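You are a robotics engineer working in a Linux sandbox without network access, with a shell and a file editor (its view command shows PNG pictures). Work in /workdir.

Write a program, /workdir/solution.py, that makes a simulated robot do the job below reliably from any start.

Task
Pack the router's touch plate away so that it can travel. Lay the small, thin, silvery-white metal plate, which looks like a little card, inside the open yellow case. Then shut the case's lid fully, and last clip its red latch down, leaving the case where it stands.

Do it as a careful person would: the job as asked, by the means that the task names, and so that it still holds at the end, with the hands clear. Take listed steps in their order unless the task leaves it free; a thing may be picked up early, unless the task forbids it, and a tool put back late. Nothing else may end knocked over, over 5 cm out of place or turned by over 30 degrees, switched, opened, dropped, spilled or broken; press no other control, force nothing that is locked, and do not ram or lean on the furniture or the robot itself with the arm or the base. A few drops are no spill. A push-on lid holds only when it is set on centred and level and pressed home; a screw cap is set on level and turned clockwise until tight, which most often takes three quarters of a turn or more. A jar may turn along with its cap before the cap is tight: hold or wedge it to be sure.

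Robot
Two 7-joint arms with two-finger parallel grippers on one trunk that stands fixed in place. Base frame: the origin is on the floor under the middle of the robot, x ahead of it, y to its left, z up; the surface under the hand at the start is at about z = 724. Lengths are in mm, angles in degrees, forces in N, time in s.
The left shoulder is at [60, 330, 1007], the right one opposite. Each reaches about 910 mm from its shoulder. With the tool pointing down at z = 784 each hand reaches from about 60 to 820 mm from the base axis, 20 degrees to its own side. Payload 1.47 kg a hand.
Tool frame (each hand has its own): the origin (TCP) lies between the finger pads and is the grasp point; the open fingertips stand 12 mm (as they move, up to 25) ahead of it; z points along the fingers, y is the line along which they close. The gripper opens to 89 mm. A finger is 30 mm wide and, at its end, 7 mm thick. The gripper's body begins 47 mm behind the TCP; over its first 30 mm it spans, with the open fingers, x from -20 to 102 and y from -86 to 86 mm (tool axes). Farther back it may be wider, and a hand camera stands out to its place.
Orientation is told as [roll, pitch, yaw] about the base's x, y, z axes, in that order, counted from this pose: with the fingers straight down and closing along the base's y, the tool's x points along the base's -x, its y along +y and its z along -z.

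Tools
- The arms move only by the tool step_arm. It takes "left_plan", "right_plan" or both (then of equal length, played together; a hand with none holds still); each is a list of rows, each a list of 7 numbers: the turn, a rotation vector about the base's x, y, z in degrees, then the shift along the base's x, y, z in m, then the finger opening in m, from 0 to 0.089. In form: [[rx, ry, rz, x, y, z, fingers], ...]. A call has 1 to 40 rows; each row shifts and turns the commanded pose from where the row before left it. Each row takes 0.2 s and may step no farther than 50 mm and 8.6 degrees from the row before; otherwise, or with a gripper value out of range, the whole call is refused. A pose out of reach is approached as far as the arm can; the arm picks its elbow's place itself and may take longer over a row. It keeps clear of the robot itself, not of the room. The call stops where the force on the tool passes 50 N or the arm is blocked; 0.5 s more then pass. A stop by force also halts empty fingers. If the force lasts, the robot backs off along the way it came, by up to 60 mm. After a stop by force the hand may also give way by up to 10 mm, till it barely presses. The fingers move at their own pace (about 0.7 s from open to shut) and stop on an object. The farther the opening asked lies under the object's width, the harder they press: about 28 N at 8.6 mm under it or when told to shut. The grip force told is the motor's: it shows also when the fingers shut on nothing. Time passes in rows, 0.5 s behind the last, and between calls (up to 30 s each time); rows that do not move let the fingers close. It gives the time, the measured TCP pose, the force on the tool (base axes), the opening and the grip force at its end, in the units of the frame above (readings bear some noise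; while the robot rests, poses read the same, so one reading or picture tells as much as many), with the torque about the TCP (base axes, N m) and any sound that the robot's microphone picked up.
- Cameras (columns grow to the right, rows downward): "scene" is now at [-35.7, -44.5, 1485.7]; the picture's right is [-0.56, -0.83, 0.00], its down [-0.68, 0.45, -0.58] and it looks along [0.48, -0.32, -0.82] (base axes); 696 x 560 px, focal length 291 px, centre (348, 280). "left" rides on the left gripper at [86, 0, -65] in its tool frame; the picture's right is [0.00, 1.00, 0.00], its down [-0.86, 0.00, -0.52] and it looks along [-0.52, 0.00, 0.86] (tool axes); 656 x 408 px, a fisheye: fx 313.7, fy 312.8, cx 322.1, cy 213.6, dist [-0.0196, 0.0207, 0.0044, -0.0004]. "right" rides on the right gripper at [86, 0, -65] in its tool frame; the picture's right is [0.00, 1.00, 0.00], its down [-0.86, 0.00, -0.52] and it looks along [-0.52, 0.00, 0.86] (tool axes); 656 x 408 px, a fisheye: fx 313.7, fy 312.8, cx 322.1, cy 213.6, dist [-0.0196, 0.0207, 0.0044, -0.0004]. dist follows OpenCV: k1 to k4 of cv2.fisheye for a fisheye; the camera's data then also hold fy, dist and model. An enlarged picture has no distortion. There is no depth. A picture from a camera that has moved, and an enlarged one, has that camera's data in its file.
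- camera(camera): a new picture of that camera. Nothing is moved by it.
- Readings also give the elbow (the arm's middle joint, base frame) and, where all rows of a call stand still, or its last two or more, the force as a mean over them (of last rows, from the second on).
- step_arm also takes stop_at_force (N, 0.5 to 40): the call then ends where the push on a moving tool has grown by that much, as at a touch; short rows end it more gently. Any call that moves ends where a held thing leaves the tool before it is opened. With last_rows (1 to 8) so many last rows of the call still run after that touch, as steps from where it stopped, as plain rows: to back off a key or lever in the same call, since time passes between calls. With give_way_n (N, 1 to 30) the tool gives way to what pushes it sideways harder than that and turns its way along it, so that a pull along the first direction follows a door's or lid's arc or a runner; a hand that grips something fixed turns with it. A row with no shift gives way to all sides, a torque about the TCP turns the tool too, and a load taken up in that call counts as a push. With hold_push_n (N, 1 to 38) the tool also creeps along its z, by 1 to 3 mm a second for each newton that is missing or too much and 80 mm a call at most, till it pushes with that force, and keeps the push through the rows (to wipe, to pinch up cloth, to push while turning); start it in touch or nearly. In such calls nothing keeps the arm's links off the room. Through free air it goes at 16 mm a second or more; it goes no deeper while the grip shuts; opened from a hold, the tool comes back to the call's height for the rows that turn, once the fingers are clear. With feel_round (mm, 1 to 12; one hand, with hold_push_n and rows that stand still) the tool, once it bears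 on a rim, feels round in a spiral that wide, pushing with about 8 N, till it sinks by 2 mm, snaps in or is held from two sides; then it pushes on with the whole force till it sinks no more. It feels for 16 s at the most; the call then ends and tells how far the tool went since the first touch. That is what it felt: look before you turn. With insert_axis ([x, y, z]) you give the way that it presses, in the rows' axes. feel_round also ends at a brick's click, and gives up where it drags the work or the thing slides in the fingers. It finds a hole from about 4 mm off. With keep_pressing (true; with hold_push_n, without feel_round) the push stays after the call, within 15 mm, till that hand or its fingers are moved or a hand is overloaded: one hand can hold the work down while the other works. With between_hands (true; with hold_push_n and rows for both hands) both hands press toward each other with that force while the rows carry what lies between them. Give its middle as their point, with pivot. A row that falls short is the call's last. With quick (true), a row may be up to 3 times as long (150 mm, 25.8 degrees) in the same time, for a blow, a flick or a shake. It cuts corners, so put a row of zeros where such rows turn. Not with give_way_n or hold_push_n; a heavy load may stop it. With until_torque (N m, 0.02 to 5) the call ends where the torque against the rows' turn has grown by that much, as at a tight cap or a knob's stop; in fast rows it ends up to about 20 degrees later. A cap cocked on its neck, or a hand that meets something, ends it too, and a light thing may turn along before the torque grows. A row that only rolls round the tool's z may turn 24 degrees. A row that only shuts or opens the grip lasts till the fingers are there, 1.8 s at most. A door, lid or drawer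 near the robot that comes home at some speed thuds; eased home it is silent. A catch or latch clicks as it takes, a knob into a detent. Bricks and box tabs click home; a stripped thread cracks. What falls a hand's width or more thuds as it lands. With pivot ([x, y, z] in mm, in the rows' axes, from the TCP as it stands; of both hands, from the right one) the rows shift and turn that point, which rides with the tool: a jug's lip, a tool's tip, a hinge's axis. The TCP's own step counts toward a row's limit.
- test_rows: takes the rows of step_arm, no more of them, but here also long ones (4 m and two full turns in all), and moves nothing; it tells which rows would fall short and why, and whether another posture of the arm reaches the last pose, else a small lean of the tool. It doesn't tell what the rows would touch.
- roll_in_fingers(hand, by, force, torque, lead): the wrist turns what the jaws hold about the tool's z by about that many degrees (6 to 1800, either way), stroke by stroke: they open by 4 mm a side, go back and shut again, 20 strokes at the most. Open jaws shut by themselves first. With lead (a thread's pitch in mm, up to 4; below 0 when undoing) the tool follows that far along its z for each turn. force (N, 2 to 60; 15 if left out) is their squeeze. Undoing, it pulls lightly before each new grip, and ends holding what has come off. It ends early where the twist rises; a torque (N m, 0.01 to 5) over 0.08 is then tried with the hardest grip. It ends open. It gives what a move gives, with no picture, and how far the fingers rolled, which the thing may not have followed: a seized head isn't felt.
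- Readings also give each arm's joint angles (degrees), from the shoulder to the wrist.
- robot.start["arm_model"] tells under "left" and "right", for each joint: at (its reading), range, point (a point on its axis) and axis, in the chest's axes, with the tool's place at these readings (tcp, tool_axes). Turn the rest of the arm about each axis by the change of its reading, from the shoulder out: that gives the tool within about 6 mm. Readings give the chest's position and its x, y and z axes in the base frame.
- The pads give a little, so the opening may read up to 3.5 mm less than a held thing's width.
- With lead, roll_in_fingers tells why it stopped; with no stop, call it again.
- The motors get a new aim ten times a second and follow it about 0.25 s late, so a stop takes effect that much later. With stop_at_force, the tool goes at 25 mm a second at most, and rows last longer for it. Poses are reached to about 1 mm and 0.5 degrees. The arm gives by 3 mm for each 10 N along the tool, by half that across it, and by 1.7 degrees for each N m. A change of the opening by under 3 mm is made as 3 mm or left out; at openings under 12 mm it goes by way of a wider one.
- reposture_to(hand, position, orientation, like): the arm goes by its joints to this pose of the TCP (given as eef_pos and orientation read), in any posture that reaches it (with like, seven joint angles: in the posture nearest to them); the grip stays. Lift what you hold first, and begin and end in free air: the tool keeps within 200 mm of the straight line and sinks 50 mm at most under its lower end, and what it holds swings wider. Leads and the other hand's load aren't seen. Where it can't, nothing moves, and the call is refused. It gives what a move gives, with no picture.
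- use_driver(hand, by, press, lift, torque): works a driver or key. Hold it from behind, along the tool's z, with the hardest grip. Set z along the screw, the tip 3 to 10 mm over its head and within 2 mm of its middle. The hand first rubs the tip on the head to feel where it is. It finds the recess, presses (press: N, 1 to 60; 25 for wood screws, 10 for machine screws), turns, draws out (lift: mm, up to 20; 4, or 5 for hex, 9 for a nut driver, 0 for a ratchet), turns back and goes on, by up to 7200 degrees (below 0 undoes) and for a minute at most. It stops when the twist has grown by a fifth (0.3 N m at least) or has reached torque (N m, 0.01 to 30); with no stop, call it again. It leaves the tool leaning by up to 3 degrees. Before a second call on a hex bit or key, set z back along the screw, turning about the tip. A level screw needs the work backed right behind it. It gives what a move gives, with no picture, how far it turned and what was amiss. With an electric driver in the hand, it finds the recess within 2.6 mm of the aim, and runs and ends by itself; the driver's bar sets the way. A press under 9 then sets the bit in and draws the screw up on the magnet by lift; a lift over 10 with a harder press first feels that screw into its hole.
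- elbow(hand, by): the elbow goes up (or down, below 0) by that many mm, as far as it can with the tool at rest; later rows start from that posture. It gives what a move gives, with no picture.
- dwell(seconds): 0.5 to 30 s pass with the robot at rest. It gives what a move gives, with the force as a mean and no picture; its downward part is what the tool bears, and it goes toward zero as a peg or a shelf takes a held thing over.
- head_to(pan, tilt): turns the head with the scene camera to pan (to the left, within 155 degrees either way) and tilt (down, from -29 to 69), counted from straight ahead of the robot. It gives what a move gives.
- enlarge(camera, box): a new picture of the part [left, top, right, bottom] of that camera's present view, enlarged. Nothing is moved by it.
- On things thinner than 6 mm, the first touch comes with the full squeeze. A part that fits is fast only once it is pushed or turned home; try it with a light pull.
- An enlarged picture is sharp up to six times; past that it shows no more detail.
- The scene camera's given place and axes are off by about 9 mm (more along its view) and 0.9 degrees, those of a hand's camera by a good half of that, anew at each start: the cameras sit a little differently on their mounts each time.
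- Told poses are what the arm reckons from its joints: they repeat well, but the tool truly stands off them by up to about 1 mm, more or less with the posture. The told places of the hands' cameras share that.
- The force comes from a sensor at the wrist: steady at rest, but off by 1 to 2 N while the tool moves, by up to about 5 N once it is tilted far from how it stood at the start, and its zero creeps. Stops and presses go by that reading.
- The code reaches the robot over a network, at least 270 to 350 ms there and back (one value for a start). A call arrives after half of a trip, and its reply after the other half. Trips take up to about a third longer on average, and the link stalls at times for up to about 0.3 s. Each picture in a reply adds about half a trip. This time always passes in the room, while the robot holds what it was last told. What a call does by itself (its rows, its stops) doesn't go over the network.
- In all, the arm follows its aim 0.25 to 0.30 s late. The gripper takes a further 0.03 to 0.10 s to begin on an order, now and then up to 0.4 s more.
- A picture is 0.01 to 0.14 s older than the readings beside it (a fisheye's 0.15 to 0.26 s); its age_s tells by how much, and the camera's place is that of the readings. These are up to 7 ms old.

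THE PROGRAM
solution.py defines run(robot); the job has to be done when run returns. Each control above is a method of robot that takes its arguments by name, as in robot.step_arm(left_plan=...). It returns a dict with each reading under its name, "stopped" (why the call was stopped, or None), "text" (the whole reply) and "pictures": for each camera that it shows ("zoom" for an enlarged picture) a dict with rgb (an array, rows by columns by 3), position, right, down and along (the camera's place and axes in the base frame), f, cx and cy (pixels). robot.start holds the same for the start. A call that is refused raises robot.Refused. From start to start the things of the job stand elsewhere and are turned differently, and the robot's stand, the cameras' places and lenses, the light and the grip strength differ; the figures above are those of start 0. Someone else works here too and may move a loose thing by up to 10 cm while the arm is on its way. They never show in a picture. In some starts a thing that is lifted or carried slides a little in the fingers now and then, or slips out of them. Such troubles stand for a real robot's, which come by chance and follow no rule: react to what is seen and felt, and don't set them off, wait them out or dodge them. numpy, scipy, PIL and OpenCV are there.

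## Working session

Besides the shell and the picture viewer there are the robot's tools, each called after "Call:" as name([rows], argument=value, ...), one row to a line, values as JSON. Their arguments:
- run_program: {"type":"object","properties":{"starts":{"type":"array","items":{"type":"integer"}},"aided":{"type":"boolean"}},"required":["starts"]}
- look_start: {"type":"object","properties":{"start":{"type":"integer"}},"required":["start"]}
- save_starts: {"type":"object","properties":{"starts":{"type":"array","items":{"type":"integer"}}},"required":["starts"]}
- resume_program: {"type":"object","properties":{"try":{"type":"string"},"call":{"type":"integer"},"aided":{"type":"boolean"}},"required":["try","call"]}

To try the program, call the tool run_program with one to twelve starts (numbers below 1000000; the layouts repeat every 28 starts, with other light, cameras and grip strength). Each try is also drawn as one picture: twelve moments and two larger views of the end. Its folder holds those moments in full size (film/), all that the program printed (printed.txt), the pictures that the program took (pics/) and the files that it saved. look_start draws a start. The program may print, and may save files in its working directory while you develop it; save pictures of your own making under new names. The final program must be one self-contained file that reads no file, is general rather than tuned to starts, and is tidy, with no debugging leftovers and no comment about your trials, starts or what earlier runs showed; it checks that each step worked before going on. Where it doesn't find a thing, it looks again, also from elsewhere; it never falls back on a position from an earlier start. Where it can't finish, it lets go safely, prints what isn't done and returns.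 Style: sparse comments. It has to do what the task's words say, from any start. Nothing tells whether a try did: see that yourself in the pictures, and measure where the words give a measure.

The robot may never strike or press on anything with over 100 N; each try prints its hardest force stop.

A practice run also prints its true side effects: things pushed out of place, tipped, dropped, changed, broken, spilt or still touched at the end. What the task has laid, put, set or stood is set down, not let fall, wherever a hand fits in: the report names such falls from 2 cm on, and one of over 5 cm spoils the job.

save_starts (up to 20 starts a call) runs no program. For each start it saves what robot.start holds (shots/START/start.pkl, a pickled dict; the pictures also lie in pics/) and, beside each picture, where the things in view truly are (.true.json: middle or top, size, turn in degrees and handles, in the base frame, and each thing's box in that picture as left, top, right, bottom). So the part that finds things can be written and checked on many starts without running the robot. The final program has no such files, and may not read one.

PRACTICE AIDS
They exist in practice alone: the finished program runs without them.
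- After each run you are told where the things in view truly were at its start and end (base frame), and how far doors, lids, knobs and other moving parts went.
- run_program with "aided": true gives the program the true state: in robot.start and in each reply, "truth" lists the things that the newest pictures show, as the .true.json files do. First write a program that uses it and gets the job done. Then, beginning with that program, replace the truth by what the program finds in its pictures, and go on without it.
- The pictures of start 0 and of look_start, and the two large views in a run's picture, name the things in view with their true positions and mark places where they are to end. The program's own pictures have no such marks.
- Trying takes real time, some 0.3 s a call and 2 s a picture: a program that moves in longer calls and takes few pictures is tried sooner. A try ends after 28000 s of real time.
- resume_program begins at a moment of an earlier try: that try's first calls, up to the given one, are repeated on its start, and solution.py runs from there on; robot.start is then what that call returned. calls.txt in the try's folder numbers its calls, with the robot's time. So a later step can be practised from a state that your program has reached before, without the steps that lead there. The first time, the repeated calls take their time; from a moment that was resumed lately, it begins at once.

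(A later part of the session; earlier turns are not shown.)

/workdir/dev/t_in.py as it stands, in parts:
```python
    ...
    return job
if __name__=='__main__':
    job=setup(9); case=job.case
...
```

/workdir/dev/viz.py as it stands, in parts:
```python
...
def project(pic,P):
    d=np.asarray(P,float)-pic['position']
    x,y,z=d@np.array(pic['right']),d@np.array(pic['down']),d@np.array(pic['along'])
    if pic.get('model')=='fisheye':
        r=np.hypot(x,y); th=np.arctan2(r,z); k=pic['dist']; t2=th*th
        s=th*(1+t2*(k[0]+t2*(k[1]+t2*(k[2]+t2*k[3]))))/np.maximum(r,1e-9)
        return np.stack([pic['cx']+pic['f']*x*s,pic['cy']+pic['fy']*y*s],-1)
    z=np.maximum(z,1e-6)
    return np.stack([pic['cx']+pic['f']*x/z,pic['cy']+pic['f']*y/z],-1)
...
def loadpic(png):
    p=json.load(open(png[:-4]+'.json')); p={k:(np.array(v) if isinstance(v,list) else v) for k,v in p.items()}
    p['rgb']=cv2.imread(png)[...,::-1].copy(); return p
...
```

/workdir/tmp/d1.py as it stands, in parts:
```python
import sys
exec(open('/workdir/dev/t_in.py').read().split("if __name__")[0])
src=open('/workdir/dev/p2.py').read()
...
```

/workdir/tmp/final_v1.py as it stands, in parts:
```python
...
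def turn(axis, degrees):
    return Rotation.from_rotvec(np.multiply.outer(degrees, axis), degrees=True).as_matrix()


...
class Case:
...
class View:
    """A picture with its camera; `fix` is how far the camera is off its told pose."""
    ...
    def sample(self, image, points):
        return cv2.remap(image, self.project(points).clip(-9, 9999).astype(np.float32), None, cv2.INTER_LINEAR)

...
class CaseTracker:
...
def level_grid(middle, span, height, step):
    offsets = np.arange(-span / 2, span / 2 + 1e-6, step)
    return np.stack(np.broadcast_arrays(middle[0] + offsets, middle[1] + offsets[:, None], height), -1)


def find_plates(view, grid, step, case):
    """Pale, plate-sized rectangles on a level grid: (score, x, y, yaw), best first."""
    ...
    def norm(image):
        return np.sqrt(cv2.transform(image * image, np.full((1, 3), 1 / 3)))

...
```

Call:
run_program(starts=[1000,1001,1002,1003,1004,1005,1006,1007,1008,1009,1010,1011])

```text
start 1000: the program ran to its end; ended at 331 s after 129 calls; force stops 0; side effects: none; picture: runs/025_start1000/film.png
truly, at the start (base frame, mm): aluminium touch plate middle [292.0, -186.0, 725.0], turned 73.0 degrees; yellow case top [528.0, -84.0, 728.0], turned 110.0 degrees; tool case lid middle [571.0, -205.0, 853.0], turned to 105.0 degrees (shut 0.0, open 105.0); red case latch middle [574.0, -212.0, 956.0], turned to 80.0 degrees (shut 0.0, open 80.0); blast gate middle [447.0, -660.0, 1152.0], slid to 0.0 (shut 0.0, open 68.0); control box plug middle [600.0, 100.0, 774.0], turned 180.0 degrees; orange-ringed surfacing router bit middle [495.0, 210.0, 755.0], turned 180.0 degrees; yellow tool case middle [527.0, -81.0, 755.0], turned 110.0 degrees; green-ringed dovetail router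 bit middle [495.0, 240.0, 757.0], turned 180.0 degrees; stick battery middle [565.0, 215.0, 770.0], turned -90.0 degrees; blue-ringed ball router bit middle [495.0, 270.0, 760.0], turned 180.0 degrees; yellow-ringed vee router bit middle [495.0, 300.0, 759.0], turned 180.0 degrees; router plug middle [686.0, 100.0, 774.0], turned 180.0 degrees; beech bit block middle [495.0, 270.0, 739.0], turned 180.0 degrees; pencil middle [510.0, -380.0, 728.0], turned 180.0 degrees
truly, at the end (base frame, mm): tool case lid middle [529.0, -78.0, 820.0], turned to -0.0 degrees (shut 0.0, open 105.0); red case latch middle [499.0, -1.0, 778.0], turned to -0.0 degrees (shut 0.0, open 80.0); blast gate middle [447.0, -660.0, 1152.0], slid to 0.0 (shut 0.0, open 68.0); extractor switch middle [288.0, -545.0, 665.0], slid to -0.0 (shut 0.0, open 30.0); Reset button middle [520.0, 472.0, 782.0], slid to -0.0 (shut 0.0, open 3.0); Probe button middle [520.0, 508.0, 782.0], slid to -0.0 (shut 0.0, open 3.0); Z minus button middle [520.0, 550.0, 782.0], slid to -0.0 (shut 0.0, open 3.0); program dial middle [536.0, 424.0, 788.0], turned to 0.0 degrees (shut 0.0, open 180.0); Y minus button middle [520.0, 615.0, 782.0], slid to -0.0 (shut 0.0, open 3.0); Hold button middle [548.0, 472.0, 782.0], slid to -0.0 (shut 0.0, open 3.0); Park button middle [548.0, 508.0, 782.0], slid to -0.0 (shut 0.0, open 3.0); red-ringed straight router bit middle [495.0, 330.0, 761.0], turned 180.0 degrees
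truly, parts that move: tool case lid turns from 0 (shut) to 105 (open) degrees: 105 at the start, -0 to 105 on the way, -0 at the end; red case latch turns from 0 (shut) to 80 (open) degrees: 80 at the start, -0 to 80 on the way, -0 at the end; blast gate slides from 0 (shut) to 68 (open) mm: 0 at the start, 0 to 0 on the way, 0 at the end; Reset button slides from 0 (shut) to 3 (open) mm: -0 at the start, -0 to -0 on the way, -0 at the end; Probe button slides from 0 (shut) to 3 (open) mm: -0 at the start, -0 to -0 on the way, -0 at the end; Z minus button slides from 0 (shut) to 3 (open) mm: -0 at the start, -0 to -0 on the way, -0 at the end; program dial turns from 0 (shut) to 180 (open) degrees: 0 at the start, 0 to 0 on the way, 0 at the end; Y minus button slides from 0 (shut) to 3 (open) mm: -0 at the start, -0 to -0 on the way, -0 at the end
stow_plate: the plate is not where it was seen
Done: plate in the case, lid shut, latch clipped.

start 1001: the program ran to its end; ended at 293 s after 119 calls; force stops 0; side effects: none; picture: runs/025_start1001/film.png
truly, at the start (base frame, mm): aluminium touch plate middle [390.0, 217.0, 725.0], turned 138.0 degrees; yellow case top [468.0, -24.0, 728.0], turned -27.0 degrees; tool case lid middle [354.0, 35.0, 853.0], turned to 105.0 degrees (shut 0.0, open 105.0); red case latch middle [348.0, 38.0, 956.0], turned to 80.0 degrees (shut 0.0, open 80.0); yellow tool case middle [471.0, -26.0, 755.0], turned -27.0 degrees; pencil middle [420.0, -216.0, 728.0], turned 180.0 degrees; control box plug middle [600.0, 100.0, 774.0], turned 180.0 degrees
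truly, at the end (base frame, mm): tool case lid middle [469.0, -22.0, 820.0], turned to -0.0 degrees (shut 0.0, open 105.0); extractor switch middle [288.0, -545.0, 665.0], slid to -0.0 (shut 0.0, open 30.0); Reset button middle [520.0, 472.0, 782.0], slid to -0.0 (shut 0.0, open 3.0); Probe button middle [520.0, 508.0, 782.0], slid to -0.0 (shut 0.0, open 3.0); Z minus button middle [520.0, 550.0, 782.0], slid to -0.0 (shut 0.0, open 3.0); program dial middle [536.0, 424.0, 788.0], turned to 0.0 degrees (shut 0.0, open 180.0); Y minus button middle [520.0, 615.0, 782.0], slid to -0.0 (shut 0.0, open 3.0); Hold button middle [548.0, 472.0, 782.0], slid to -0.0 (shut 0.0, open 3.0); Park button middle [548.0, 508.0, 782.0], slid to -0.0 (shut 0.0, open 3.0)
truly, parts that move: tool case lid turns from 0 (shut) to 105 (open) degrees: 105 at the start, -0 to 105 on the way, -0 at the end; red case latch turns from 0 (shut) to 80 (open) degrees: 80 at the start, -0 to 80 on the way, -0 at the end; Reset button slides from 0 (shut) to 3 (open) mm: -0 at the start, -0 to -0 on the way, -0 at the end; Probe button slides from 0 (shut) to 3 (open) mm: -0 at the start, -0 to -0 on the way, -0 at the end; Z minus button slides from 0 (shut) to 3 (open) mm: -0 at the start, -0 to -0 on the way, -0 at the end; program dial turns from 0 (shut) to 180 (open) degrees: 0 at the start, 0 to 0 on the way, 0 at the end; Y minus button slides from 0 (shut) to 3 (open) mm: -0 at the start, -0 to -0 on the way, -0 at the end; Hold button slides from 0 (shut) to 3 (open) mm: -0 at the start, -0 to -0 on the way, -0 at the end
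Done: plate in the case, lid shut, latch clipped.

start 1002: the program ran to its end; ended at 296 s after 117 calls; force stops 0; side effects: none; picture: runs/025_start1002/film.png
truly, at the start (base frame, mm): aluminium touch plate middle [341.0, 260.0, 725.0], turned -67.0 degrees; yellow case top [300.0, 128.0, 728.0], turned 166.0 degrees; tool case lid middle [425.0, 97.0, 853.0], turned to 105.0 degrees (shut 0.0, open 105.0); red case latch middle [431.0, 96.0, 956.0], turned to 80.0 degrees (shut 0.0, open 80.0); yellow-ringed vee router bit middle [495.0, 250.0, 759.0], turned 180.0 degrees; red-ringed straight router bit middle [495.0, 280.0, 761.0], turned 180.0 degrees; program dial middle [536.0, 374.0, 788.0], turned to 0.0 degrees (shut 0.0, open 180.0); blue-ringed ball router bit middle [495.0, 220.0, 760.0], turned 180.0 degrees; green-ringed dovetail router bit middle [495.0, 190.0, 757.0], turned 180.0 degrees; Reset button middle [520.0, 422.0, 782.0], slid to -0.0 (shut 0.0, open 3.0); orange-ringed surfacing router bit middle [495.0, 160.0, 755.0], turned 180.0 degrees; Hold button middle [548.0, 422.0, 782.0], slid to -0.0 (shut 0.0, open 3.0); Probe button middle [520.0, 458.0, 782.0], slid to -0.0 (shut 0.0, open 3.0); beech bit block middle [495.0, 220.0, 739.0], turned 180.0 degrees; yellow tool case middle [297.0, 129.0, 755.0], turned 166.0 degrees; emergency stop middle [616.0, 375.0, 800.0], slid to 0.0 (shut 0.0, open 8.0)
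truly, at the end (base frame, mm): tool case lid middle [297.0, 128.0, 820.0], turned to -0.0 degrees (shut 0.0, open 105.0); red case latch middle [217.0, 150.0, 778.0], turned to -0.0 degrees (shut 0.0, open 80.0); blast gate middle [447.0, -710.0, 1152.0], slid to 0.0 (shut 0.0, open 68.0); Z minus button middle [520.0, 500.0, 782.0], slid to -0.0 (shut 0.0, open 3.0); Probe button middle [520.0, 458.0, 782.0], slid to -0.0 (shut 0.0, open 3.0); Reset button middle [520.0, 422.0, 782.0], slid to -0.0 (shut 0.0, open 3.0); Y minus button middle [520.0, 565.0, 782.0], slid to -0.0 (shut 0.0, open 3.0); extractor switch middle [288.0, -595.0, 665.0], slid to -0.0 (shut 0.0, open 30.0); Park button middle [548.0, 458.0, 782.0], slid to -0.0 (shut 0.0, open 3.0); program dial middle [536.0, 374.0, 788.0], turned to 0.0 degrees (shut 0.0, open 180.0); X plus button middle [548.0, 536.0, 782.0], slid to -0.0 (shut 0.0, open 3.0); pencil middle [388.0, -266.0, 728.0], turned 180.0 degrees; Hold button middle [548.0, 422.0, 782.0], slid to -0.0 (shut 0.0, open 3.0)
truly, parts that move: tool case lid turns from 0 (shut) to 105 (open) degrees: 105 at the start, -0 to 105 on the way, -0 at the end; red case latch turns from 0 (shut) to 80 (open) degrees: 80 at the start, -0 to 80 on the way, -0 at the end; program dial turns from 0 (shut) to 180 (open) degrees: 0 at the start, 0 to 0 on the way, 0 at the end; Reset button slides from 0 (shut) to 3 (open) mm: -0 at the start, -0 to -0 on the way, -0 at the end; Hold button slides from 0 (shut) to 3 (open) mm: -0 at the start, -0 to -0 on the way, -0 at the end; Probe button slides from 0 (shut) to 3 (open) mm: -0 at the start, -0 to -0 on the way, -0 at the end; emergency stop slides from 0 (shut) to 8 (open) mm: 0 at the start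, 0 to 0 on the way, 0 at the end; Z minus button slides from 0 (shut) to 3 (open) mm: -0 at the start, -0 to -0 on the way, -0 at the end
Done: plate in the case, lid shut, latch clipped.

start 1003: the program ran to its end; ended at 432 s after 163 calls; force stops 0; side effects: none; picture: runs/025_start1003/film.png
truly, at the start (base frame, mm): aluminium touch plate middle [342.0, 47.0, 725.0], turned -88.0 degrees; yellow case top [592.0, -70.0, 728.0], turned -75.0 degrees; tool case lid middle [558.0, 54.0, 853.0], turned to 105.0 degrees (shut 0.0, open 105.0); red case latch middle [557.0, 60.0, 956.0], turned to 80.0 degrees (shut 0.0, open 80.0); blast gate middle [497.0, -460.0, 1152.0], slid to 0.0 (shut 0.0, open 68.0)
truly, at the end (base frame, mm): tool case lid middle [591.0, -69.0, 820.0], turned to -0.0 degrees (shut 0.0, open 105.0); red case latch middle [615.0, -148.0, 778.0], turned to -0.0 degrees (shut 0.0, open 80.0); blast gate middle [497.0, -460.0, 1152.0], slid to 0.0 (shut 0.0, open 68.0); yellow-ringed vee router bit middle [545.0, 500.0, 759.0], turned 180.0 degrees; extractor switch middle [338.0, -345.0, 665.0], slid to -0.0 (shut 0.0, open 30.0)
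truly, parts that move: tool case lid turns from 0 (shut) to 105 (open) degrees: 105 at the start, -0 to 105 on the way, -0 at the end; red case latch turns from 0 (shut) to 80 (open) degrees: 80 at the start, -0 to 80 on the way, -0 at the end; blast gate slides from 0 (shut) to 68 (open) mm: 0 at the start, 0 to 0 on the way, 0 at the end; extractor switch slides from 0 (shut) to 30 (open) mm: -0 at the start, -0 to -0 on the way, -0 at the end; pliers handle turns from -14 (shut) to 8 (open) degrees: 0 at the start, 0 to 0 on the way, 0 at the end
stow_plate: what was held has slipped from the fingers
stow_plate: the fingers missed the plate
Done: plate in the case, lid shut, latch clipped.

start 1004: the program ran to its end; ended at 290 s after 117 calls; force stops 0; side effects: none; picture: runs/025_start1004/film.png
truly, at the start (base frame, mm): aluminium touch plate middle [242.0, 3.0, 725.0], turned 55.0 degrees; yellow case top [586.0, -133.0, 728.0], turned 108.0 degrees; tool case lid middle [626.0, -255.0, 853.0], turned to 105.0 degrees (shut 0.0, open 105.0); red case latch middle [629.0, -262.0, 956.0], turned to 80.0 degrees (shut 0.0, open 80.0); blast gate middle [447.0, -710.0, 1152.0], slid to 0.0 (shut 0.0, open 68.0)
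truly, at the end (base frame, mm): tool case lid middle [587.0, -134.0, 820.0], turned to -0.0 degrees (shut 0.0, open 105.0); red case latch middle [563.0, -55.0, 778.0], turned to 0.0 degrees (shut 0.0, open 80.0); blast gate middle [447.0, -710.0, 1152.0], slid to 0.0 (shut 0.0, open 68.0); Z minus button middle [520.0, 500.0, 782.0], slid to -0.0 (shut 0.0, open 3.0); Probe button middle [520.0, 458.0, 782.0], slid to -0.0 (shut 0.0, open 3.0); Reset button middle [520.0, 422.0, 782.0], slid to -0.0 (shut 0.0, open 3.0); Y minus button middle [520.0, 565.0, 782.0], slid to -0.0 (shut 0.0, open 3.0); extractor switch middle [288.0, -595.0, 665.0], slid to -0.0 (shut 0.0, open 30.0); Park button middle [548.0, 458.0, 782.0], slid to -0.0 (shut 0.0, open 3.0); program dial middle [536.0, 374.0, 788.0], turned to 0.0 degrees (shut 0.0, open 180.0); X plus button middle [548.0, 536.0, 782.0], slid to -0.0 (shut 0.0, open 3.0); Hold button middle [548.0, 422.0, 782.0], slid to -0.0 (shut 0.0, open 3.0)
truly, parts that move: tool case lid turns from 0 (shut) to 105 (open) degrees: 105 at the start, -0 to 105 on the way, -0 at the end; red case latch turns from 0 (shut) to 80 (open) degrees: 80 at the start, 0 to 80 on the way, 0 at the end; blast gate slides from 0 (shut) to 68 (open) mm: 0 at the start, 0 to 0 on the way, 0 at the end; Z minus button slides from 0 (shut) to 3 (open) mm: -0 at the start, -0 to -0 on the way, -0 at the end; Probe button slides from 0 (shut) to 3 (open) mm: -0 at the start, -0 to -0 on the way, -0 at the end; Reset button slides from 0 (shut) to 3 (open) mm: -0 at the start, -0 to -0 on the way, -0 at the end; Y minus button slides from 0 (shut) to 3 (open) mm: -0 at the start, -0 to -0 on the way, -0 at the end; Park button slides from 0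 (shut) to 3 (open) mm: -0 at the start, -0 to -0 on the way, -0 at the end
Done: plate in the case, lid shut, latch clipped.

start 1005: the program ran to its end; ended at 289 s after 118 calls; force stops 0; side effects: none; picture: runs/025_start1005/film.png
truly, at the start (base frame, mm): aluminium touch plate middle [291.0, 210.0, 725.0], turned -77.0 degrees; yellow case top [372.0, -149.0, 728.0], turned 24.0 degrees; tool case lid middle [255.0, -202.0, 853.0], turned to 105.0 degrees (shut 0.0, open 105.0); red case latch middle [249.0, -205.0, 956.0], turned to 80.0 degrees (shut 0.0, open 80.0); orange-ringed surfacing router bit middle [495.0, 160.0, 755.0], turned 180.0 degrees; control box plug middle [600.0, 50.0, 774.0], turned 180.0 degrees; green-ringed dovetail router bit middle [495.0, 190.0, 757.0], turned 180.0 degrees; stick battery middle [565.0, 165.0, 770.0], turned -90.0 degrees; yellow tool case middle [375.0, -148.0, 755.0], turned 24.0 degrees
truly, at the end (base frame, mm): tool case lid middle [372.0, -146.0, 820.0], turned to -0.0 degrees (shut 0.0, open 105.0); Z minus button middle [520.0, 500.0, 782.0], slid to -0.0 (shut 0.0, open 3.0); Probe button middle [520.0, 458.0, 782.0], slid to -0.0 (shut 0.0, open 3.0); Reset button middle [520.0, 422.0, 782.0], slid to -0.0 (shut 0.0, open 3.0); Y minus button middle [520.0, 565.0, 782.0], slid to -0.0 (shut 0.0, open 3.0); extractor switch middle [288.0, -595.0, 665.0], slid to -0.0 (shut 0.0, open 30.0); Park button middle [548.0, 458.0, 782.0], slid to -0.0 (shut 0.0, open 3.0); program dial middle [536.0, 374.0, 788.0], turned to 0.0 degrees (shut 0.0, open 180.0); X plus button middle [548.0, 536.0, 782.0], slid to -0.0 (shut 0.0, open 3.0); Hold button middle [548.0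, 422.0, 782.0], slid to -0.0 (shut 0.0, open 3.0)
truly, parts that move: tool case lid turns from 0 (shut) to 105 (open) degrees: 105 at the start, -0 to 105 on the way, -0 at the end; red case latch turns from 0 (shut) to 80 (open) degrees: 80 at the start, -0 to 80 on the way, -0 at the end; Z minus button slides from 0 (shut) to 3 (open) mm: -0 at the start, -0 to -0 on the way, -0 at the end; Probe button slides from 0 (shut) to 3 (open) mm: -0 at the start, -0 to -0 on the way, -0 at the end; Reset button slides from 0 (shut) to 3 (open) mm: -0 at the start, -0 to -0 on the way, -0 at the end; Y minus button slides from 0 (shut) to 3 (open) mm: -0 at the start, -0 to -0 on the way, -0 at the end; Park button slides from 0 (shut) to 3 (open) mm: -0 at the start, -0 to -0 on the way, -0 at the end; program dial turns from 0 (shut) to 180 (open) degrees: 0 at the start, 0 to 0 on the way, 0 at the end
Done: plate in the case, lid shut, latch clipped.

start 1006: the program ran to its end; ended at 276 s after 109 calls; force stops 0; side effects: none; picture: runs/025_start1006/film.png
truly, at the start (base frame, mm): aluminium touch plate middle [367.0, 103.0, 725.0], turned -74.0 degrees; yellow case top [535.0, -178.0, 728.0], turned 95.0 degrees; tool case lid middle [545.0, -306.0, 853.0], turned to 105.0 degrees (shut 0.0, open 105.0); red case latch middle [546.0, -313.0, 956.0], turned to 80.0 degrees (shut 0.0, open 80.0); orange-ringed surfacing router bit middle [545.0, 110.0, 755.0], turned 180.0 degrees; green-ringed dovetail router bit middle [545.0, 140.0, 757.0], turned 180.0 degrees; blue-ringed ball router bit middle [545.0, 170.0, 760.0], turned 180.0 degrees; yellow-ringed vee router bit middle [545.0, 200.0, 759.0], turned 180.0 degrees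; stick battery middle [615.0, 115.0, 770.0], turned -90.0 degrees; beech bit block middle [545.0, 170.0, 739.0], turned 180.0 degrees; control box plug middle [650.0, 0.0, 774.0], turned 180.0 degrees; red-ringed straight router bit middle [545.0, 230.0, 761.0], turned 180.0 degrees; yellow tool case middle [535.0, -175.0, 755.0], turned 95.0 degrees; control box cord middle [626.0, 156.0, 740.0]
truly, at the end (base frame, mm): tool case lid middle [537.0, -182.0, 820.0], turned to -0.0 degrees (shut 0.0, open 105.0); red case latch middle [531.0, -99.0, 778.0], turned to 0.0 degrees (shut 0.0, open 80.0)
truly, parts that move: tool case lid turns from 0 (shut) to 105 (open) degrees: 105 at the start, -0 to 105 on the way, -0 at the end; red case latch turns from 0 (shut) to 80 (open) degrees: 80 at the start, 0 to 80 on the way, 0 at the end; program dial turns from 0 (shut) to 180 (open) degrees: 0 at the start, 0 to 0 on the way, 0 at the end; Reset button slides from 0 (shut) to 3 (open) mm: -0 at the start, -0 to -0 on the way, -0 at the end; Hold button slides from 0 (shut) to 3 (open) mm: -0 at the start, -0 to -0 on the way, -0 at the end; extractor switch slides from 0 (shut) to 30 (open) mm: -0 at the start, -0 to -0 on the way, -0 at the end; pliers handle turns from -14 (shut) to 8 (open) degrees: 0 at the start, 0 to 0 on the way, 0 at the end; emergency stop slides from 0 (shut) to 8 (open) mm: 0 at the start, 0 to 0 on the way, 0 at the end
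Done: plate in the case, lid shut, latch clipped.

start 1007: the program ran to its end; ended at 444 s after 170 calls; force stops 0; side effects: touch plate tipped; picture: runs/025_start1007/film.png
truly, at the start (base frame, mm): aluminium touch plate middle [348.0, -108.0, 725.0], turned -96.0 degrees; yellow case top [467.0, -118.0, 728.0], turned 111.0 degrees; tool case lid middle [513.0, -238.0, 853.0], turned to 105.0 degrees (shut 0.0, open 105.0); red case latch middle [515.0, -245.0, 956.0], turned to 80.0 degrees (shut 0.0, open 80.0); blast gate middle [447.0, -710.0, 1152.0], slid to 0.0 (shut 0.0, open 68.0); orange-ringed surfacing router bit middle [495.0, 160.0, 755.0], turned 180.0 degrees; green-ringed dovetail router bit middle [495.0, 190.0, 757.0], turned 180.0 degrees; yellow tool case middle [466.0, -115.0, 755.0], turned 111.0 degrees
truly, at the end (base frame, mm): tool case lid middle [470.0, -118.0, 820.0], turned to -0.0 degrees (shut 0.0, open 105.0); red case latch middle [441.0, -40.0, 778.0], turned to -0.0 degrees (shut 0.0, open 80.0); blast gate middle [447.0, -710.0, 1152.0], slid to 0.0 (shut 0.0, open 68.0); Z minus button middle [520.0, 500.0, 782.0], slid to -0.0 (shut 0.0, open 3.0); Probe button middle [520.0, 458.0, 782.0], slid to -0.0 (shut 0.0, open 3.0); Reset button middle [520.0, 422.0, 782.0], slid to -0.0 (shut 0.0, open 3.0); Y minus button middle [520.0, 565.0, 782.0], slid to -0.0 (shut 0.0, open 3.0); extractor switch middle [288.0, -595.0, 665.0], slid to -0.0 (shut 0.0, open 30.0); Park button middle [548.0, 458.0, 782.0], slid to -0.0 (shut 0.0, open 3.0); program dial middle [536.0, 374.0, 788.0], turned to 0.0 degrees (shut 0.0, open 180.0); X plus button middle [548.0, 536.0, 782.0], slid to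 -0.0 (shut 0.0, open 3.0); Hold button middle [548.0, 422.0, 782.0], slid to -0.0 (shut 0.0, open 3.0)
truly, parts that move: tool case lid turns from 0 (shut) to 105 (open) degrees: 105 at the start, -0 to 105 on the way, -0 at the end; red case latch turns from 0 (shut) to 80 (open) degrees: 80 at the start, -0 to 80 on the way, -0 at the end; blast gate slides from 0 (shut) to 68 (open) mm: 0 at the start, 0 to 0 on the way, 0 at the end; Z minus button slides from 0 (shut) to 3 (open) mm: -0 at the start, -0 to -0 on the way, -0 at the end; Probe button slides from 0 (shut) to 3 (open) mm: -0 at the start, -0 to -0 on the way, -0 at the end; Reset button slides from 0 (shut) to 3 (open) mm: -0 at the start, -0 to -0 on the way, -0 at the end; Y minus button slides from 0 (shut) to 3 (open) mm: -0 at the start, -0 to -0 on the way, -0 at the end; Park button slides from 0 (shut) to 3 (open) mm: -0 at the start, -0 to -0 on the way, -0 at the end
stow_plate: what was held has slipped from the fingers
Done: plate in the case, lid shut, latch clipped.

start 1008: the program ran to its end; ended at 290 s after 114 calls; force stops 0; side effects: none; picture: runs/025_start1008/film.png
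truly, at the start (base frame, mm): aluminium touch plate middle [392.0, -34.0, 725.0], turned 38.0 degrees; yellow case top [394.0, -252.0, 728.0], turned 157.0 degrees; tool case lid middle [512.0, -302.0, 853.0], turned to 105.0 degrees (shut 0.0, open 105.0); red case latch middle [519.0, -304.0, 956.0], turned to 80.0 degrees (shut 0.0, open 80.0); blast gate middle [447.0, -760.0, 1152.0], slid to 0.0 (shut 0.0, open 68.0)
truly, at the end (base frame, mm): tool case lid middle [393.0, -250.0, 820.0], turned to -0.0 degrees (shut 0.0, open 105.0); red case latch middle [316.0, -219.0, 778.0], turned to 0.0 degrees (shut 0.0, open 80.0); blast gate middle [447.0, -760.0, 1152.0], slid to 0.0 (shut 0.0, open 68.0); Y minus button middle [520.0, 515.0, 782.0], slid to -0.0 (shut 0.0, open 3.0); Z minus button middle [520.0, 450.0, 782.0], slid to -0.0 (shut 0.0, open 3.0); Probe button middle [520.0, 408.0, 782.0], slid to -0.0 (shut 0.0, open 3.0); Reset button middle [520.0, 372.0, 782.0], slid to -0.0 (shut 0.0, open 3.0); X plus button middle [548.0, 486.0, 782.0], slid to -0.0 (shut 0.0, open 3.0); yellow tool case middle [390.0, -248.0, 755.0], turned 159.0 degrees; extractor switch middle [288.0, -645.0, 665.0], slid to -0.0 (shut 0.0, open 30.0); X minus button middle [548.0, 544.0, 782.0], slid to -0.0 (shut 0.0, open 3.0); Park button middle [548.0, 408.0, 782.0], slid to -0.0 (shut 0.0, open 3.0)
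truly, parts that move: tool case lid turns from 0 (shut) to 105 (open) degrees: 105 at the start, -0 to 105 on the way, -0 at the end; red case latch turns from 0 (shut) to 80 (open) degrees: 80 at the start, 0 to 80 on the way, 0 at the end; blast gate slides from 0 (shut) to 68 (open) mm: 0 at the start, 0 to 0 on the way, 0 at the end; Y minus button slides from 0 (shut) to 3 (open) mm: -0 at the start, -0 to -0 on the way, -0 at the end; Z minus button slides from 0 (shut) to 3 (open) mm: -0 at the start, -0 to -0 on the way, -0 at the end; Probe button slides from 0 (shut) to 3 (open) mm: -0 at the start, -0 to -0 on the way, -0 at the end; Reset button slides from 0 (shut) to 3 (open) mm: -0 at the start, -0 to -0 on the way, -0 at the end; X plus button slides from 0 (shut) to 3 (open) mm: -0 at the start, -0 to -0 on the way, -0 at the end
Done: plate in the case, lid shut, latch clipped.

start 1009: the program ran to its end; ended at 281 s after 113 calls; force stops 0; side effects: none; picture: runs/025_start1009/film.png
truly, at the start (base frame, mm): aluminium touch plate middle [322.0, -146.0, 725.0], turned -107.0 degrees; yellow case top [399.0, -3.0, 728.0], turned -58.0 degrees; tool case lid middle [330.0, 105.0, 853.0], turned to 105.0 degrees (shut 0.0, open 105.0); red case latch middle [326.0, 111.0, 956.0], turned to 80.0 degrees (shut 0.0, open 80.0); orange-ringed surfacing router bit middle [495.0, 210.0, 755.0], turned 180.0 degrees; green-ringed dovetail router bit middle [495.0, 240.0, 757.0], turned 180.0 degrees; blue-ringed ball router bit middle [495.0, 270.0, 760.0], turned 180.0 degrees; yellow-ringed vee router bit middle [495.0, 300.0, 759.0], turned 180.0 degrees; stick battery middle [565.0, 215.0, 770.0], turned -90.0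 degrees; red-ringed straight router bit middle [495.0, 330.0, 761.0], turned 180.0 degrees; beech bit block middle [495.0, 270.0, 739.0], turned 180.0 degrees; yellow tool case middle [401.0, -6.0, 755.0], turned -58.0 degrees; control box plug middle [600.0, 100.0, 774.0], turned 180.0 degrees
truly, at the end (base frame, mm): tool case lid middle [401.0, -8.0, 820.0], turned to -0.0 degrees (shut 0.0, open 105.0); red case latch middle [445.0, -78.0, 778.0], turned to -0.0 degrees (shut 0.0, open 80.0); extractor switch middle [288.0, -545.0, 665.0], slid to -0.0 (shut 0.0, open 30.0); Reset button middle [520.0, 472.0, 782.0], slid to -0.0 (shut 0.0, open 3.0); Probe button middle [520.0, 508.0, 782.0], slid to -0.0 (shut 0.0, open 3.0); Z minus button middle [520.0, 550.0, 782.0], slid to -0.0 (shut 0.0, open 3.0); program dial middle [536.0, 424.0, 788.0], turned to 0.0 degrees (shut 0.0, open 180.0); Y minus button middle [520.0, 615.0, 782.0], slid to -0.0 (shut 0.0, open 3.0); Hold button middle [548.0, 472.0, 782.0], slid to -0.0 (shut 0.0, open 3.0); Park button middle [548.0, 508.0, 782.0], slid to -0.0 (shut 0.0, open 3.0)
truly, parts that move: tool case lid turns from 0 (shut) to 105 (open) degrees: 105 at the start, -0 to 105 on the way, -0 at the end; red case latch turns from 0 (shut) to 80 (open) degrees: 80 at the start, -0 to 80 on the way, -0 at the end; Reset button slides from 0 (shut) to 3 (open) mm: -0 at the start, -0 to -0 on the way, -0 at the end; Probe button slides from 0 (shut) to 3 (open) mm: -0 at the start, -0 to -0 on the way, -0 at the end; Z minus button slides from 0 (shut) to 3 (open) mm: -0 at the start, -0 to -0 on the way, -0 at the end; program dial turns from 0 (shut) to 180 (open) degrees: 0 at the start, 0 to 0 on the way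, 0 at the end; Y minus button slides from 0 (shut) to 3 (open) mm: -0 at the start, -0 to -0 on the way, -0 at the end; Hold button slides from 0 (shut) to 3 (open) mm: -0 at the start, -0 to -0 on the way, -0 at the end
Done: plate in the case, lid shut, latch clipped.

start 1010: the program ran to its end; ended at 272 s after 111 calls; force stops 0; side effects: none; picture: runs/025_start1010/film.png
truly, at the start (base frame, mm): aluminium touch plate middle [355.0, 206.0, 725.0], turned 63.0 degrees; yellow case top [311.0, 42.0, 728.0], turned 122.0 degrees; tool case lid middle [379.0, -67.0, 853.0], turned to 105.0 degrees (shut 0.0, open 105.0); red case latch middle [383.0, -73.0, 956.0], turned to 80.0 degrees (shut 0.0, open 80.0); yellow-ringed vee router bit middle [495.0, 250.0, 759.0], turned 180.0 degrees; blue-ringed ball router bit middle [495.0, 220.0, 760.0], turned 180.0 degrees; green-ringed dovetail router bit middle [495.0, 190.0, 757.0], turned 180.0 degrees; orange-ringed surfacing router bit middle [495.0, 160.0, 755.0], turned 180.0 degrees; red-ringed straight router bit middle [495.0, 280.0, 761.0], turned 180.0 degrees
truly, at the end (base frame, mm): tool case lid middle [311.0, 47.0, 820.0], turned to -0.0 degrees (shut 0.0, open 105.0); red case latch middle [266.0, 117.0, 778.0], turned to -0.0 degrees (shut 0.0, open 80.0); Z minus button middle [520.0, 500.0, 782.0], slid to -0.0 (shut 0.0, open 3.0); Probe button middle [520.0, 458.0, 782.0], slid to -0.0 (shut 0.0, open 3.0); Reset button middle [520.0, 422.0, 782.0], slid to -0.0 (shut 0.0, open 3.0); extractor switch middle [288.0, -595.0, 665.0], slid to -0.0 (shut 0.0, open 30.0); Y minus button middle [520.0, 565.0, 782.0], slid to -0.0 (shut 0.0, open 3.0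); Park button middle [548.0, 458.0, 782.0], slid to -0.0 (shut 0.0, open 3.0); program dial middle [536.0, 374.0, 788.0], turned to 0.0 degrees (shut 0.0, open 180.0); X plus button middle [548.0, 536.0, 782.0], slid to -0.0 (shut 0.0, open 3.0); Hold button middle [548.0, 422.0, 782.0], slid to -0.0 (shut 0.0, open 3.0)
truly, parts that move: tool case lid turns from 0 (shut) to 105 (open) degrees: 105 at the start, -0 to 105 on the way, -0 at the end; red case latch turns from 0 (shut) to 80 (open) degrees: 80 at the start, -0 to 80 on the way, -0 at the end; Z minus button slides from 0 (shut) to 3 (open) mm: -0 at the start, -0 to -0 on the way, -0 at the end; Probe button slides from 0 (shut) to 3 (open) mm: -0 at the start, -0 to -0 on the way, -0 at the end; Reset button slides from 0 (shut) to 3 (open) mm: -0 at the start, -0 to -0 on the way, -0 at the end; Y minus button slides from 0 (shut) to 3 (open) mm: -0 at the start, -0 to -0 on the way, -0 at the end; Park button slides from 0 (shut) to 3 (open) mm: -0 at the start, -0 to -0 on the way, -0 at the end; program dial turns from 0 (shut) to 180 (open) degrees: 0 at the start, 0 to 0 on the way, 0 at the end
Done: plate in the case, lid shut, latch clipped.

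start 1011: the program ran to its end; ended at 291 s after 116 calls; force stops 0; side effects: none; picture: runs/025_start1011/film.png
truly, at the start (base frame, mm): aluminium touch plate middle [365.0, 84.0, 725.0], turned 102.0 degrees; yellow case top [620.0, -92.0, 728.0], turned -119.0 degrees; tool case lid middle [681.0, 20.0, 853.0], turned to 105.0 degrees (shut 0.0, open 105.0); red case latch middle [685.0, 27.0, 956.0], turned to 80.0 degrees (shut 0.0, open 80.0); orange-ringed surfacing router bit middle [495.0, 210.0, 755.0], turned 180.0 degrees; green-ringed dovetail router bit middle [495.0, 240.0, 757.0], turned 180.0 degrees; blue-ringed ball router bit middle [495.0, 270.0, 760.0], turned 180.0 degrees; yellow-ringed vee router bit middle [495.0, 300.0, 759.0], turned 180.0 degrees; stick battery middle [565.0, 215.0, 770.0], turned -90.0 degrees; red-ringed straight router bit middle [495.0, 330.0, 761.0], turned 180.0 degrees; control box plug middle [600.0, 100.0, 774.0], turned 180.0 degrees; beech bit block middle [495.0, 270.0, 739.0], turned 180.0 degrees
truly, at the end (base frame, mm): tool case lid middle [619.0, -91.0, 820.0], turned to -0.0 degrees (shut 0.0, open 105.0); red case latch middle [580.0, -164.0, 778.0], turned to -0.0 degrees (shut 0.0, open 80.0); extractor switch middle [288.0, -545.0, 665.0], slid to -0.0 (shut 0.0, open 30.0); Reset button middle [520.0, 472.0, 782.0], slid to -0.0 (shut 0.0, open 3.0); Probe button middle [520.0, 508.0, 782.0], slid to -0.0 (shut 0.0, open 3.0); Z minus button middle [520.0, 550.0, 782.0], slid to -0.0 (shut 0.0, open 3.0); program dial middle [536.0, 424.0, 788.0], turned to 0.0 degrees (shut 0.0, open 180.0); Y minus button middle [520.0, 615.0, 782.0], slid to -0.0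 (shut 0.0, open 3.0); Hold button middle [548.0, 472.0, 782.0], slid to -0.0 (shut 0.0, open 3.0); Park button middle [548.0, 508.0, 782.0], slid to -0.0 (shut 0.0, open 3.0); red-ringed straight router bit middle [495.0, 330.0, 761.0], turned 180.0 degrees
truly, parts that move: tool case lid turns from 0 (shut) to 105 (open) degrees: 105 at the start, -0 to 105 on the way, -0 at the end; red case latch turns from 0 (shut) to 80 (open) degrees: 80 at the start, -0 to 80 on the way, -0 at the end; Reset button slides from 0 (shut) to 3 (open) mm: -0 at the start, -0 to -0 on the way, -0 at the end; Probe button slides from 0 (shut) to 3 (open) mm: -0 at the start, -0 to -0 on the way, -0 at the end; Z minus button slides from 0 (shut) to 3 (open) mm: -0 at the start, -0 to -0 on the way, -0 at the end; program dial turns from 0 (shut) to 180 (open) degrees: 0 at the start, 0 to 0 on the way, 0 at the end; Y minus button slides from 0 (shut) to 3 (open) mm: -0 at the start, -0 to -0 on the way, -0 at the end; Hold button slides from 0 (shut) to 3 (open) mm: -0 at the start, -0 to -0 on the way, -0 at the end
Done: plate in the case, lid shut, latch clipped.
```

```bash
cd /workdir; python3 - <<'E'
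import cv2,glob,numpy as np
rows=[]
for s in (1003,1007):
    fs=sorted(glob.glob(f'runs/025_start{s}/pics/*scene.png'))[1:9]
    ims=[]
    for f in fs:
        im=cv2.imread(f)[200:440,200:520].copy(); cv2.putText(im,f'{s} '+f.split('/')[-1][:3],(2,14),0,0.5,(0,0,255),1); ims.append(im)
    rows+= [np.hstack(ims[:4]),np.hstack(ims[4:])]
cv2.imwrite('tmp/a.png',np.vstack(rows))
E
```

```text
(no output)
```

View /workdir/tmp/a.png

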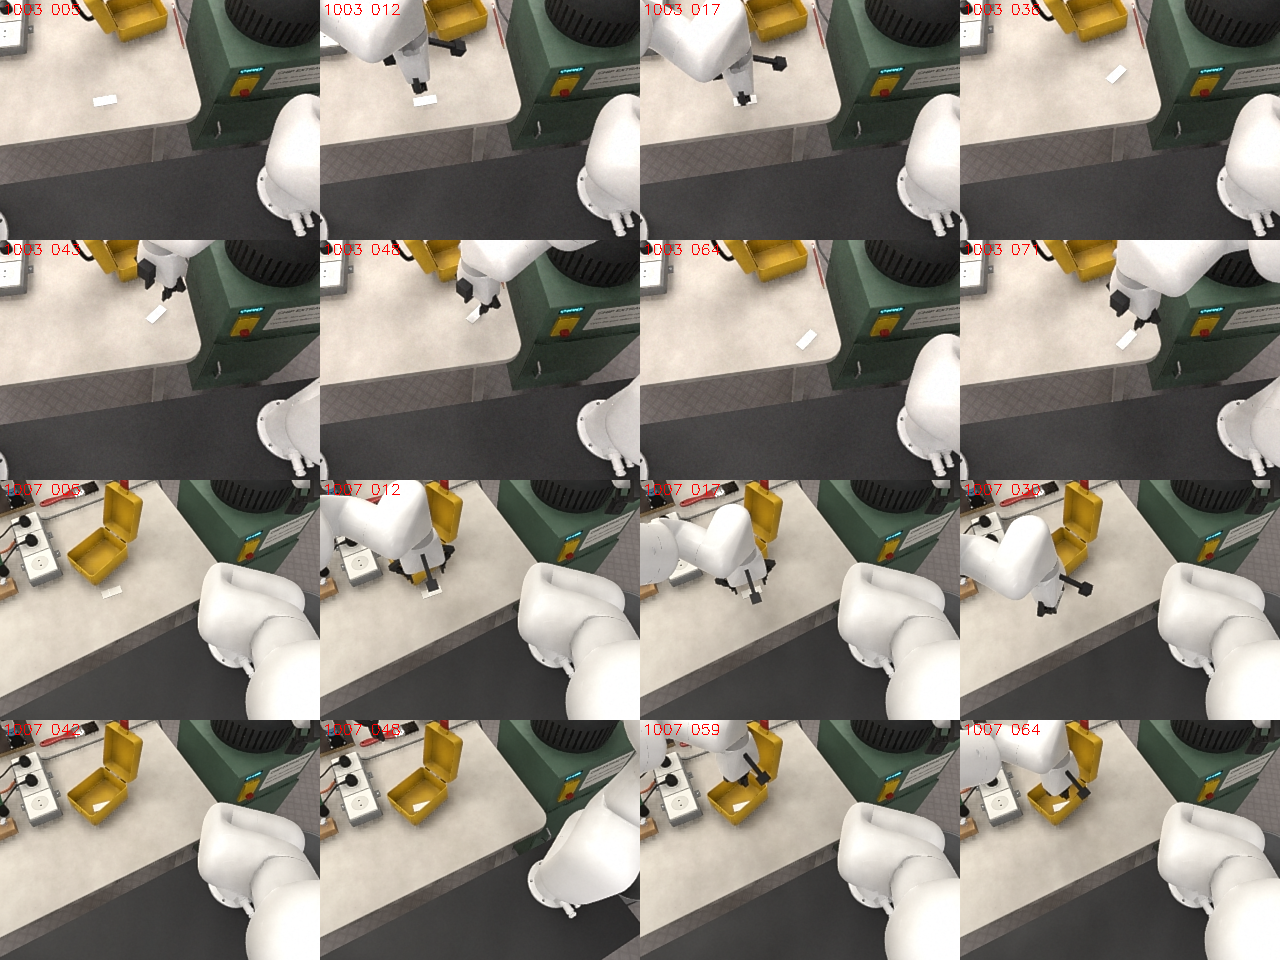

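```bash
cd /workdir; cat dev/viz.py | head -30; cat > dev/t_line.py <<'E'
import sys,glob,json; sys.path.insert(0,'/workdir/dev'); sys.path.insert(0,'/workdir')
from viz import loadpic
import importlib.util, numpy as np, cv2, pickle
spec=importlib.util.spec_from_file_location('S','/workdir/tmp/final_v1.py'); S=importlib.util.module_from_spec(spec); spec.loader.exec_module(S)
from multiprocessing import Pool
def one(f):
    p=loadpic(f); pos=np.array(p['position']); al=np.array(p['along'])
    if not (850<pos[2]<868 and abs(al[2]+0.86)<0.02): return None
    v=S.View('left',p); 
    h=al*[1,1,0]; h/=np.linalg.norm(h); mid=pos+86*h
    case=S.Case(5000,0,0,0)
    r=S.find_plates(v,S.level_grid(mid,160,727,1.0),1.0,case)
    r=[x for x in r if np.hypot(x[1]-mid[0],x[2]-mid[1])<14]
    if not r: return None
    s,x,y,yaw=r[0]
    a=S.turn(S.Z,yaw)
    if a[:,0]@h<0: a=a@S.turn(S.Z,180)
    u,w=np.meshgrid(np.arange(-36,36.01,0.4),np.arange(-16,16.01,0.4))
    g=np.array([x,y,727])+u[...,None]*a[:,0]+w[...,None]*a[:,1]
    return f,s,abs(a[:,0]@h),v.sample(v.rgb,g)
if __name__=='__main__':
    fs=[f for d in sorted(glob.glob('runs/02[2-9]_*')) for f in sorted(glob.glob(d+'/pics/*[lr][ei][fg]*.png'))]
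    out=[r for r in Pool(8).map(one,fs,8) if r]
    pickle.dump(out,open('tmp/lines.pkl','wb')); print(len(out))
    ims=[]
    for f,s,c,im in out:
        im=im.clip(0,255).astype(np.uint8)[...,::-1].copy(); cv2.putText(im,f.split('/')[1].replace('start','')+' '+f.split('/')[-1][:3]+f' {c:.1f}',(1,9),0,0.33,(255,0,0),1); ims.append(im)
    while len(ims)%7: ims.append(0*ims[0])
    cv2.imwrite('tmp/a.png',np.vstack([np.hstack(ims[i:i+7]) for i in range(0,len(ims),7)]))
E
python3 dev/t_line.py
```

```text
import numpy as np, cv2, pickle, json
from scipy.spatial.transform import Rotation as Rot
def project(pic,P):
    d=np.asarray(P,float)-pic['position']
    x,y,z=d@np.array(pic['right']),d@np.array(pic['down']),d@np.array(pic['along'])
    if pic.get('model')=='fisheye':
        r=np.hypot(x,y); th=np.arctan2(r,z); k=pic['dist']; t2=th*th
        s=th*(1+t2*(k[0]+t2*(k[1]+t2*(k[2]+t2*k[3]))))/np.maximum(r,1e-9)
        return np.stack([pic['cx']+pic['f']*x*s,pic['cy']+pic['fy']*y*s],-1)
    z=np.maximum(z,1e-6)
    return np.stack([pic['cx']+pic['f']*x/z,pic['cy']+pic['f']*y/z],-1)
def plane(pic,o,e1,e2,r1,r2,k=3,grid=20):
    a=np.arange(r1[0],r1[1],1/k); b=np.arange(r2[1],r2[0],-1/k)
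    P=o+a[None,:,None]*e1+b[:,None,None]*e2
    uv=project(pic,P).astype(np.float32)
    im=cv2.remap(pic['rgb'][...,::-1].copy(),uv[...,0],uv[...,1],cv2.INTER_CUBIC)
    if grid:
        ov=im.copy()
        for x in range(int(np.ceil(r1[0]/grid))*grid,r1[1],grid):
            c=int((x-r1[0])*k); cv2.line(ov,(c,0),(c,im.shape[0]),(255,255,0),1); cv2.putText(im,str(x),(c+1,12),0,0.4,(255,0,0),1);cv2.putText(ov,str(x),(c+1,12),0,0.4,(255,0,0),1)
        for y in range(int(np.ceil(r2[0]/grid))*grid,r2[1],grid):
            c=int((r2[1]-y)*k); cv2.line(ov,(0,c),(im.shape[1],c),(255,255,0),1); cv2.putText(im,str(y),(1,c-1),0,0.4,(255,0,0),1);cv2.putText(ov,str(y),(1,c-1),0,0.4,(255,0,0),1)
        im=cv2.addWeighted(im,0.65,ov,0.35,0)
    return im
def loadpic(png):
    p=json.load(open(png[:-4]+'.json')); p={k:(np.array(v) if isinstance(v,list) else v) for k,v in p.items()}
    p['rgb']=cv2.imread(png)[...,::-1].copy(); return p
def frame(C,yaw):
    u=np.array([np.cos(np.radians(yaw)),np.sin(np.radians(yaw)),0]); return np.array(C,float),u,np.cross([0,0,1],u),np.array([0,0,1.])
def shot(s):
64
```

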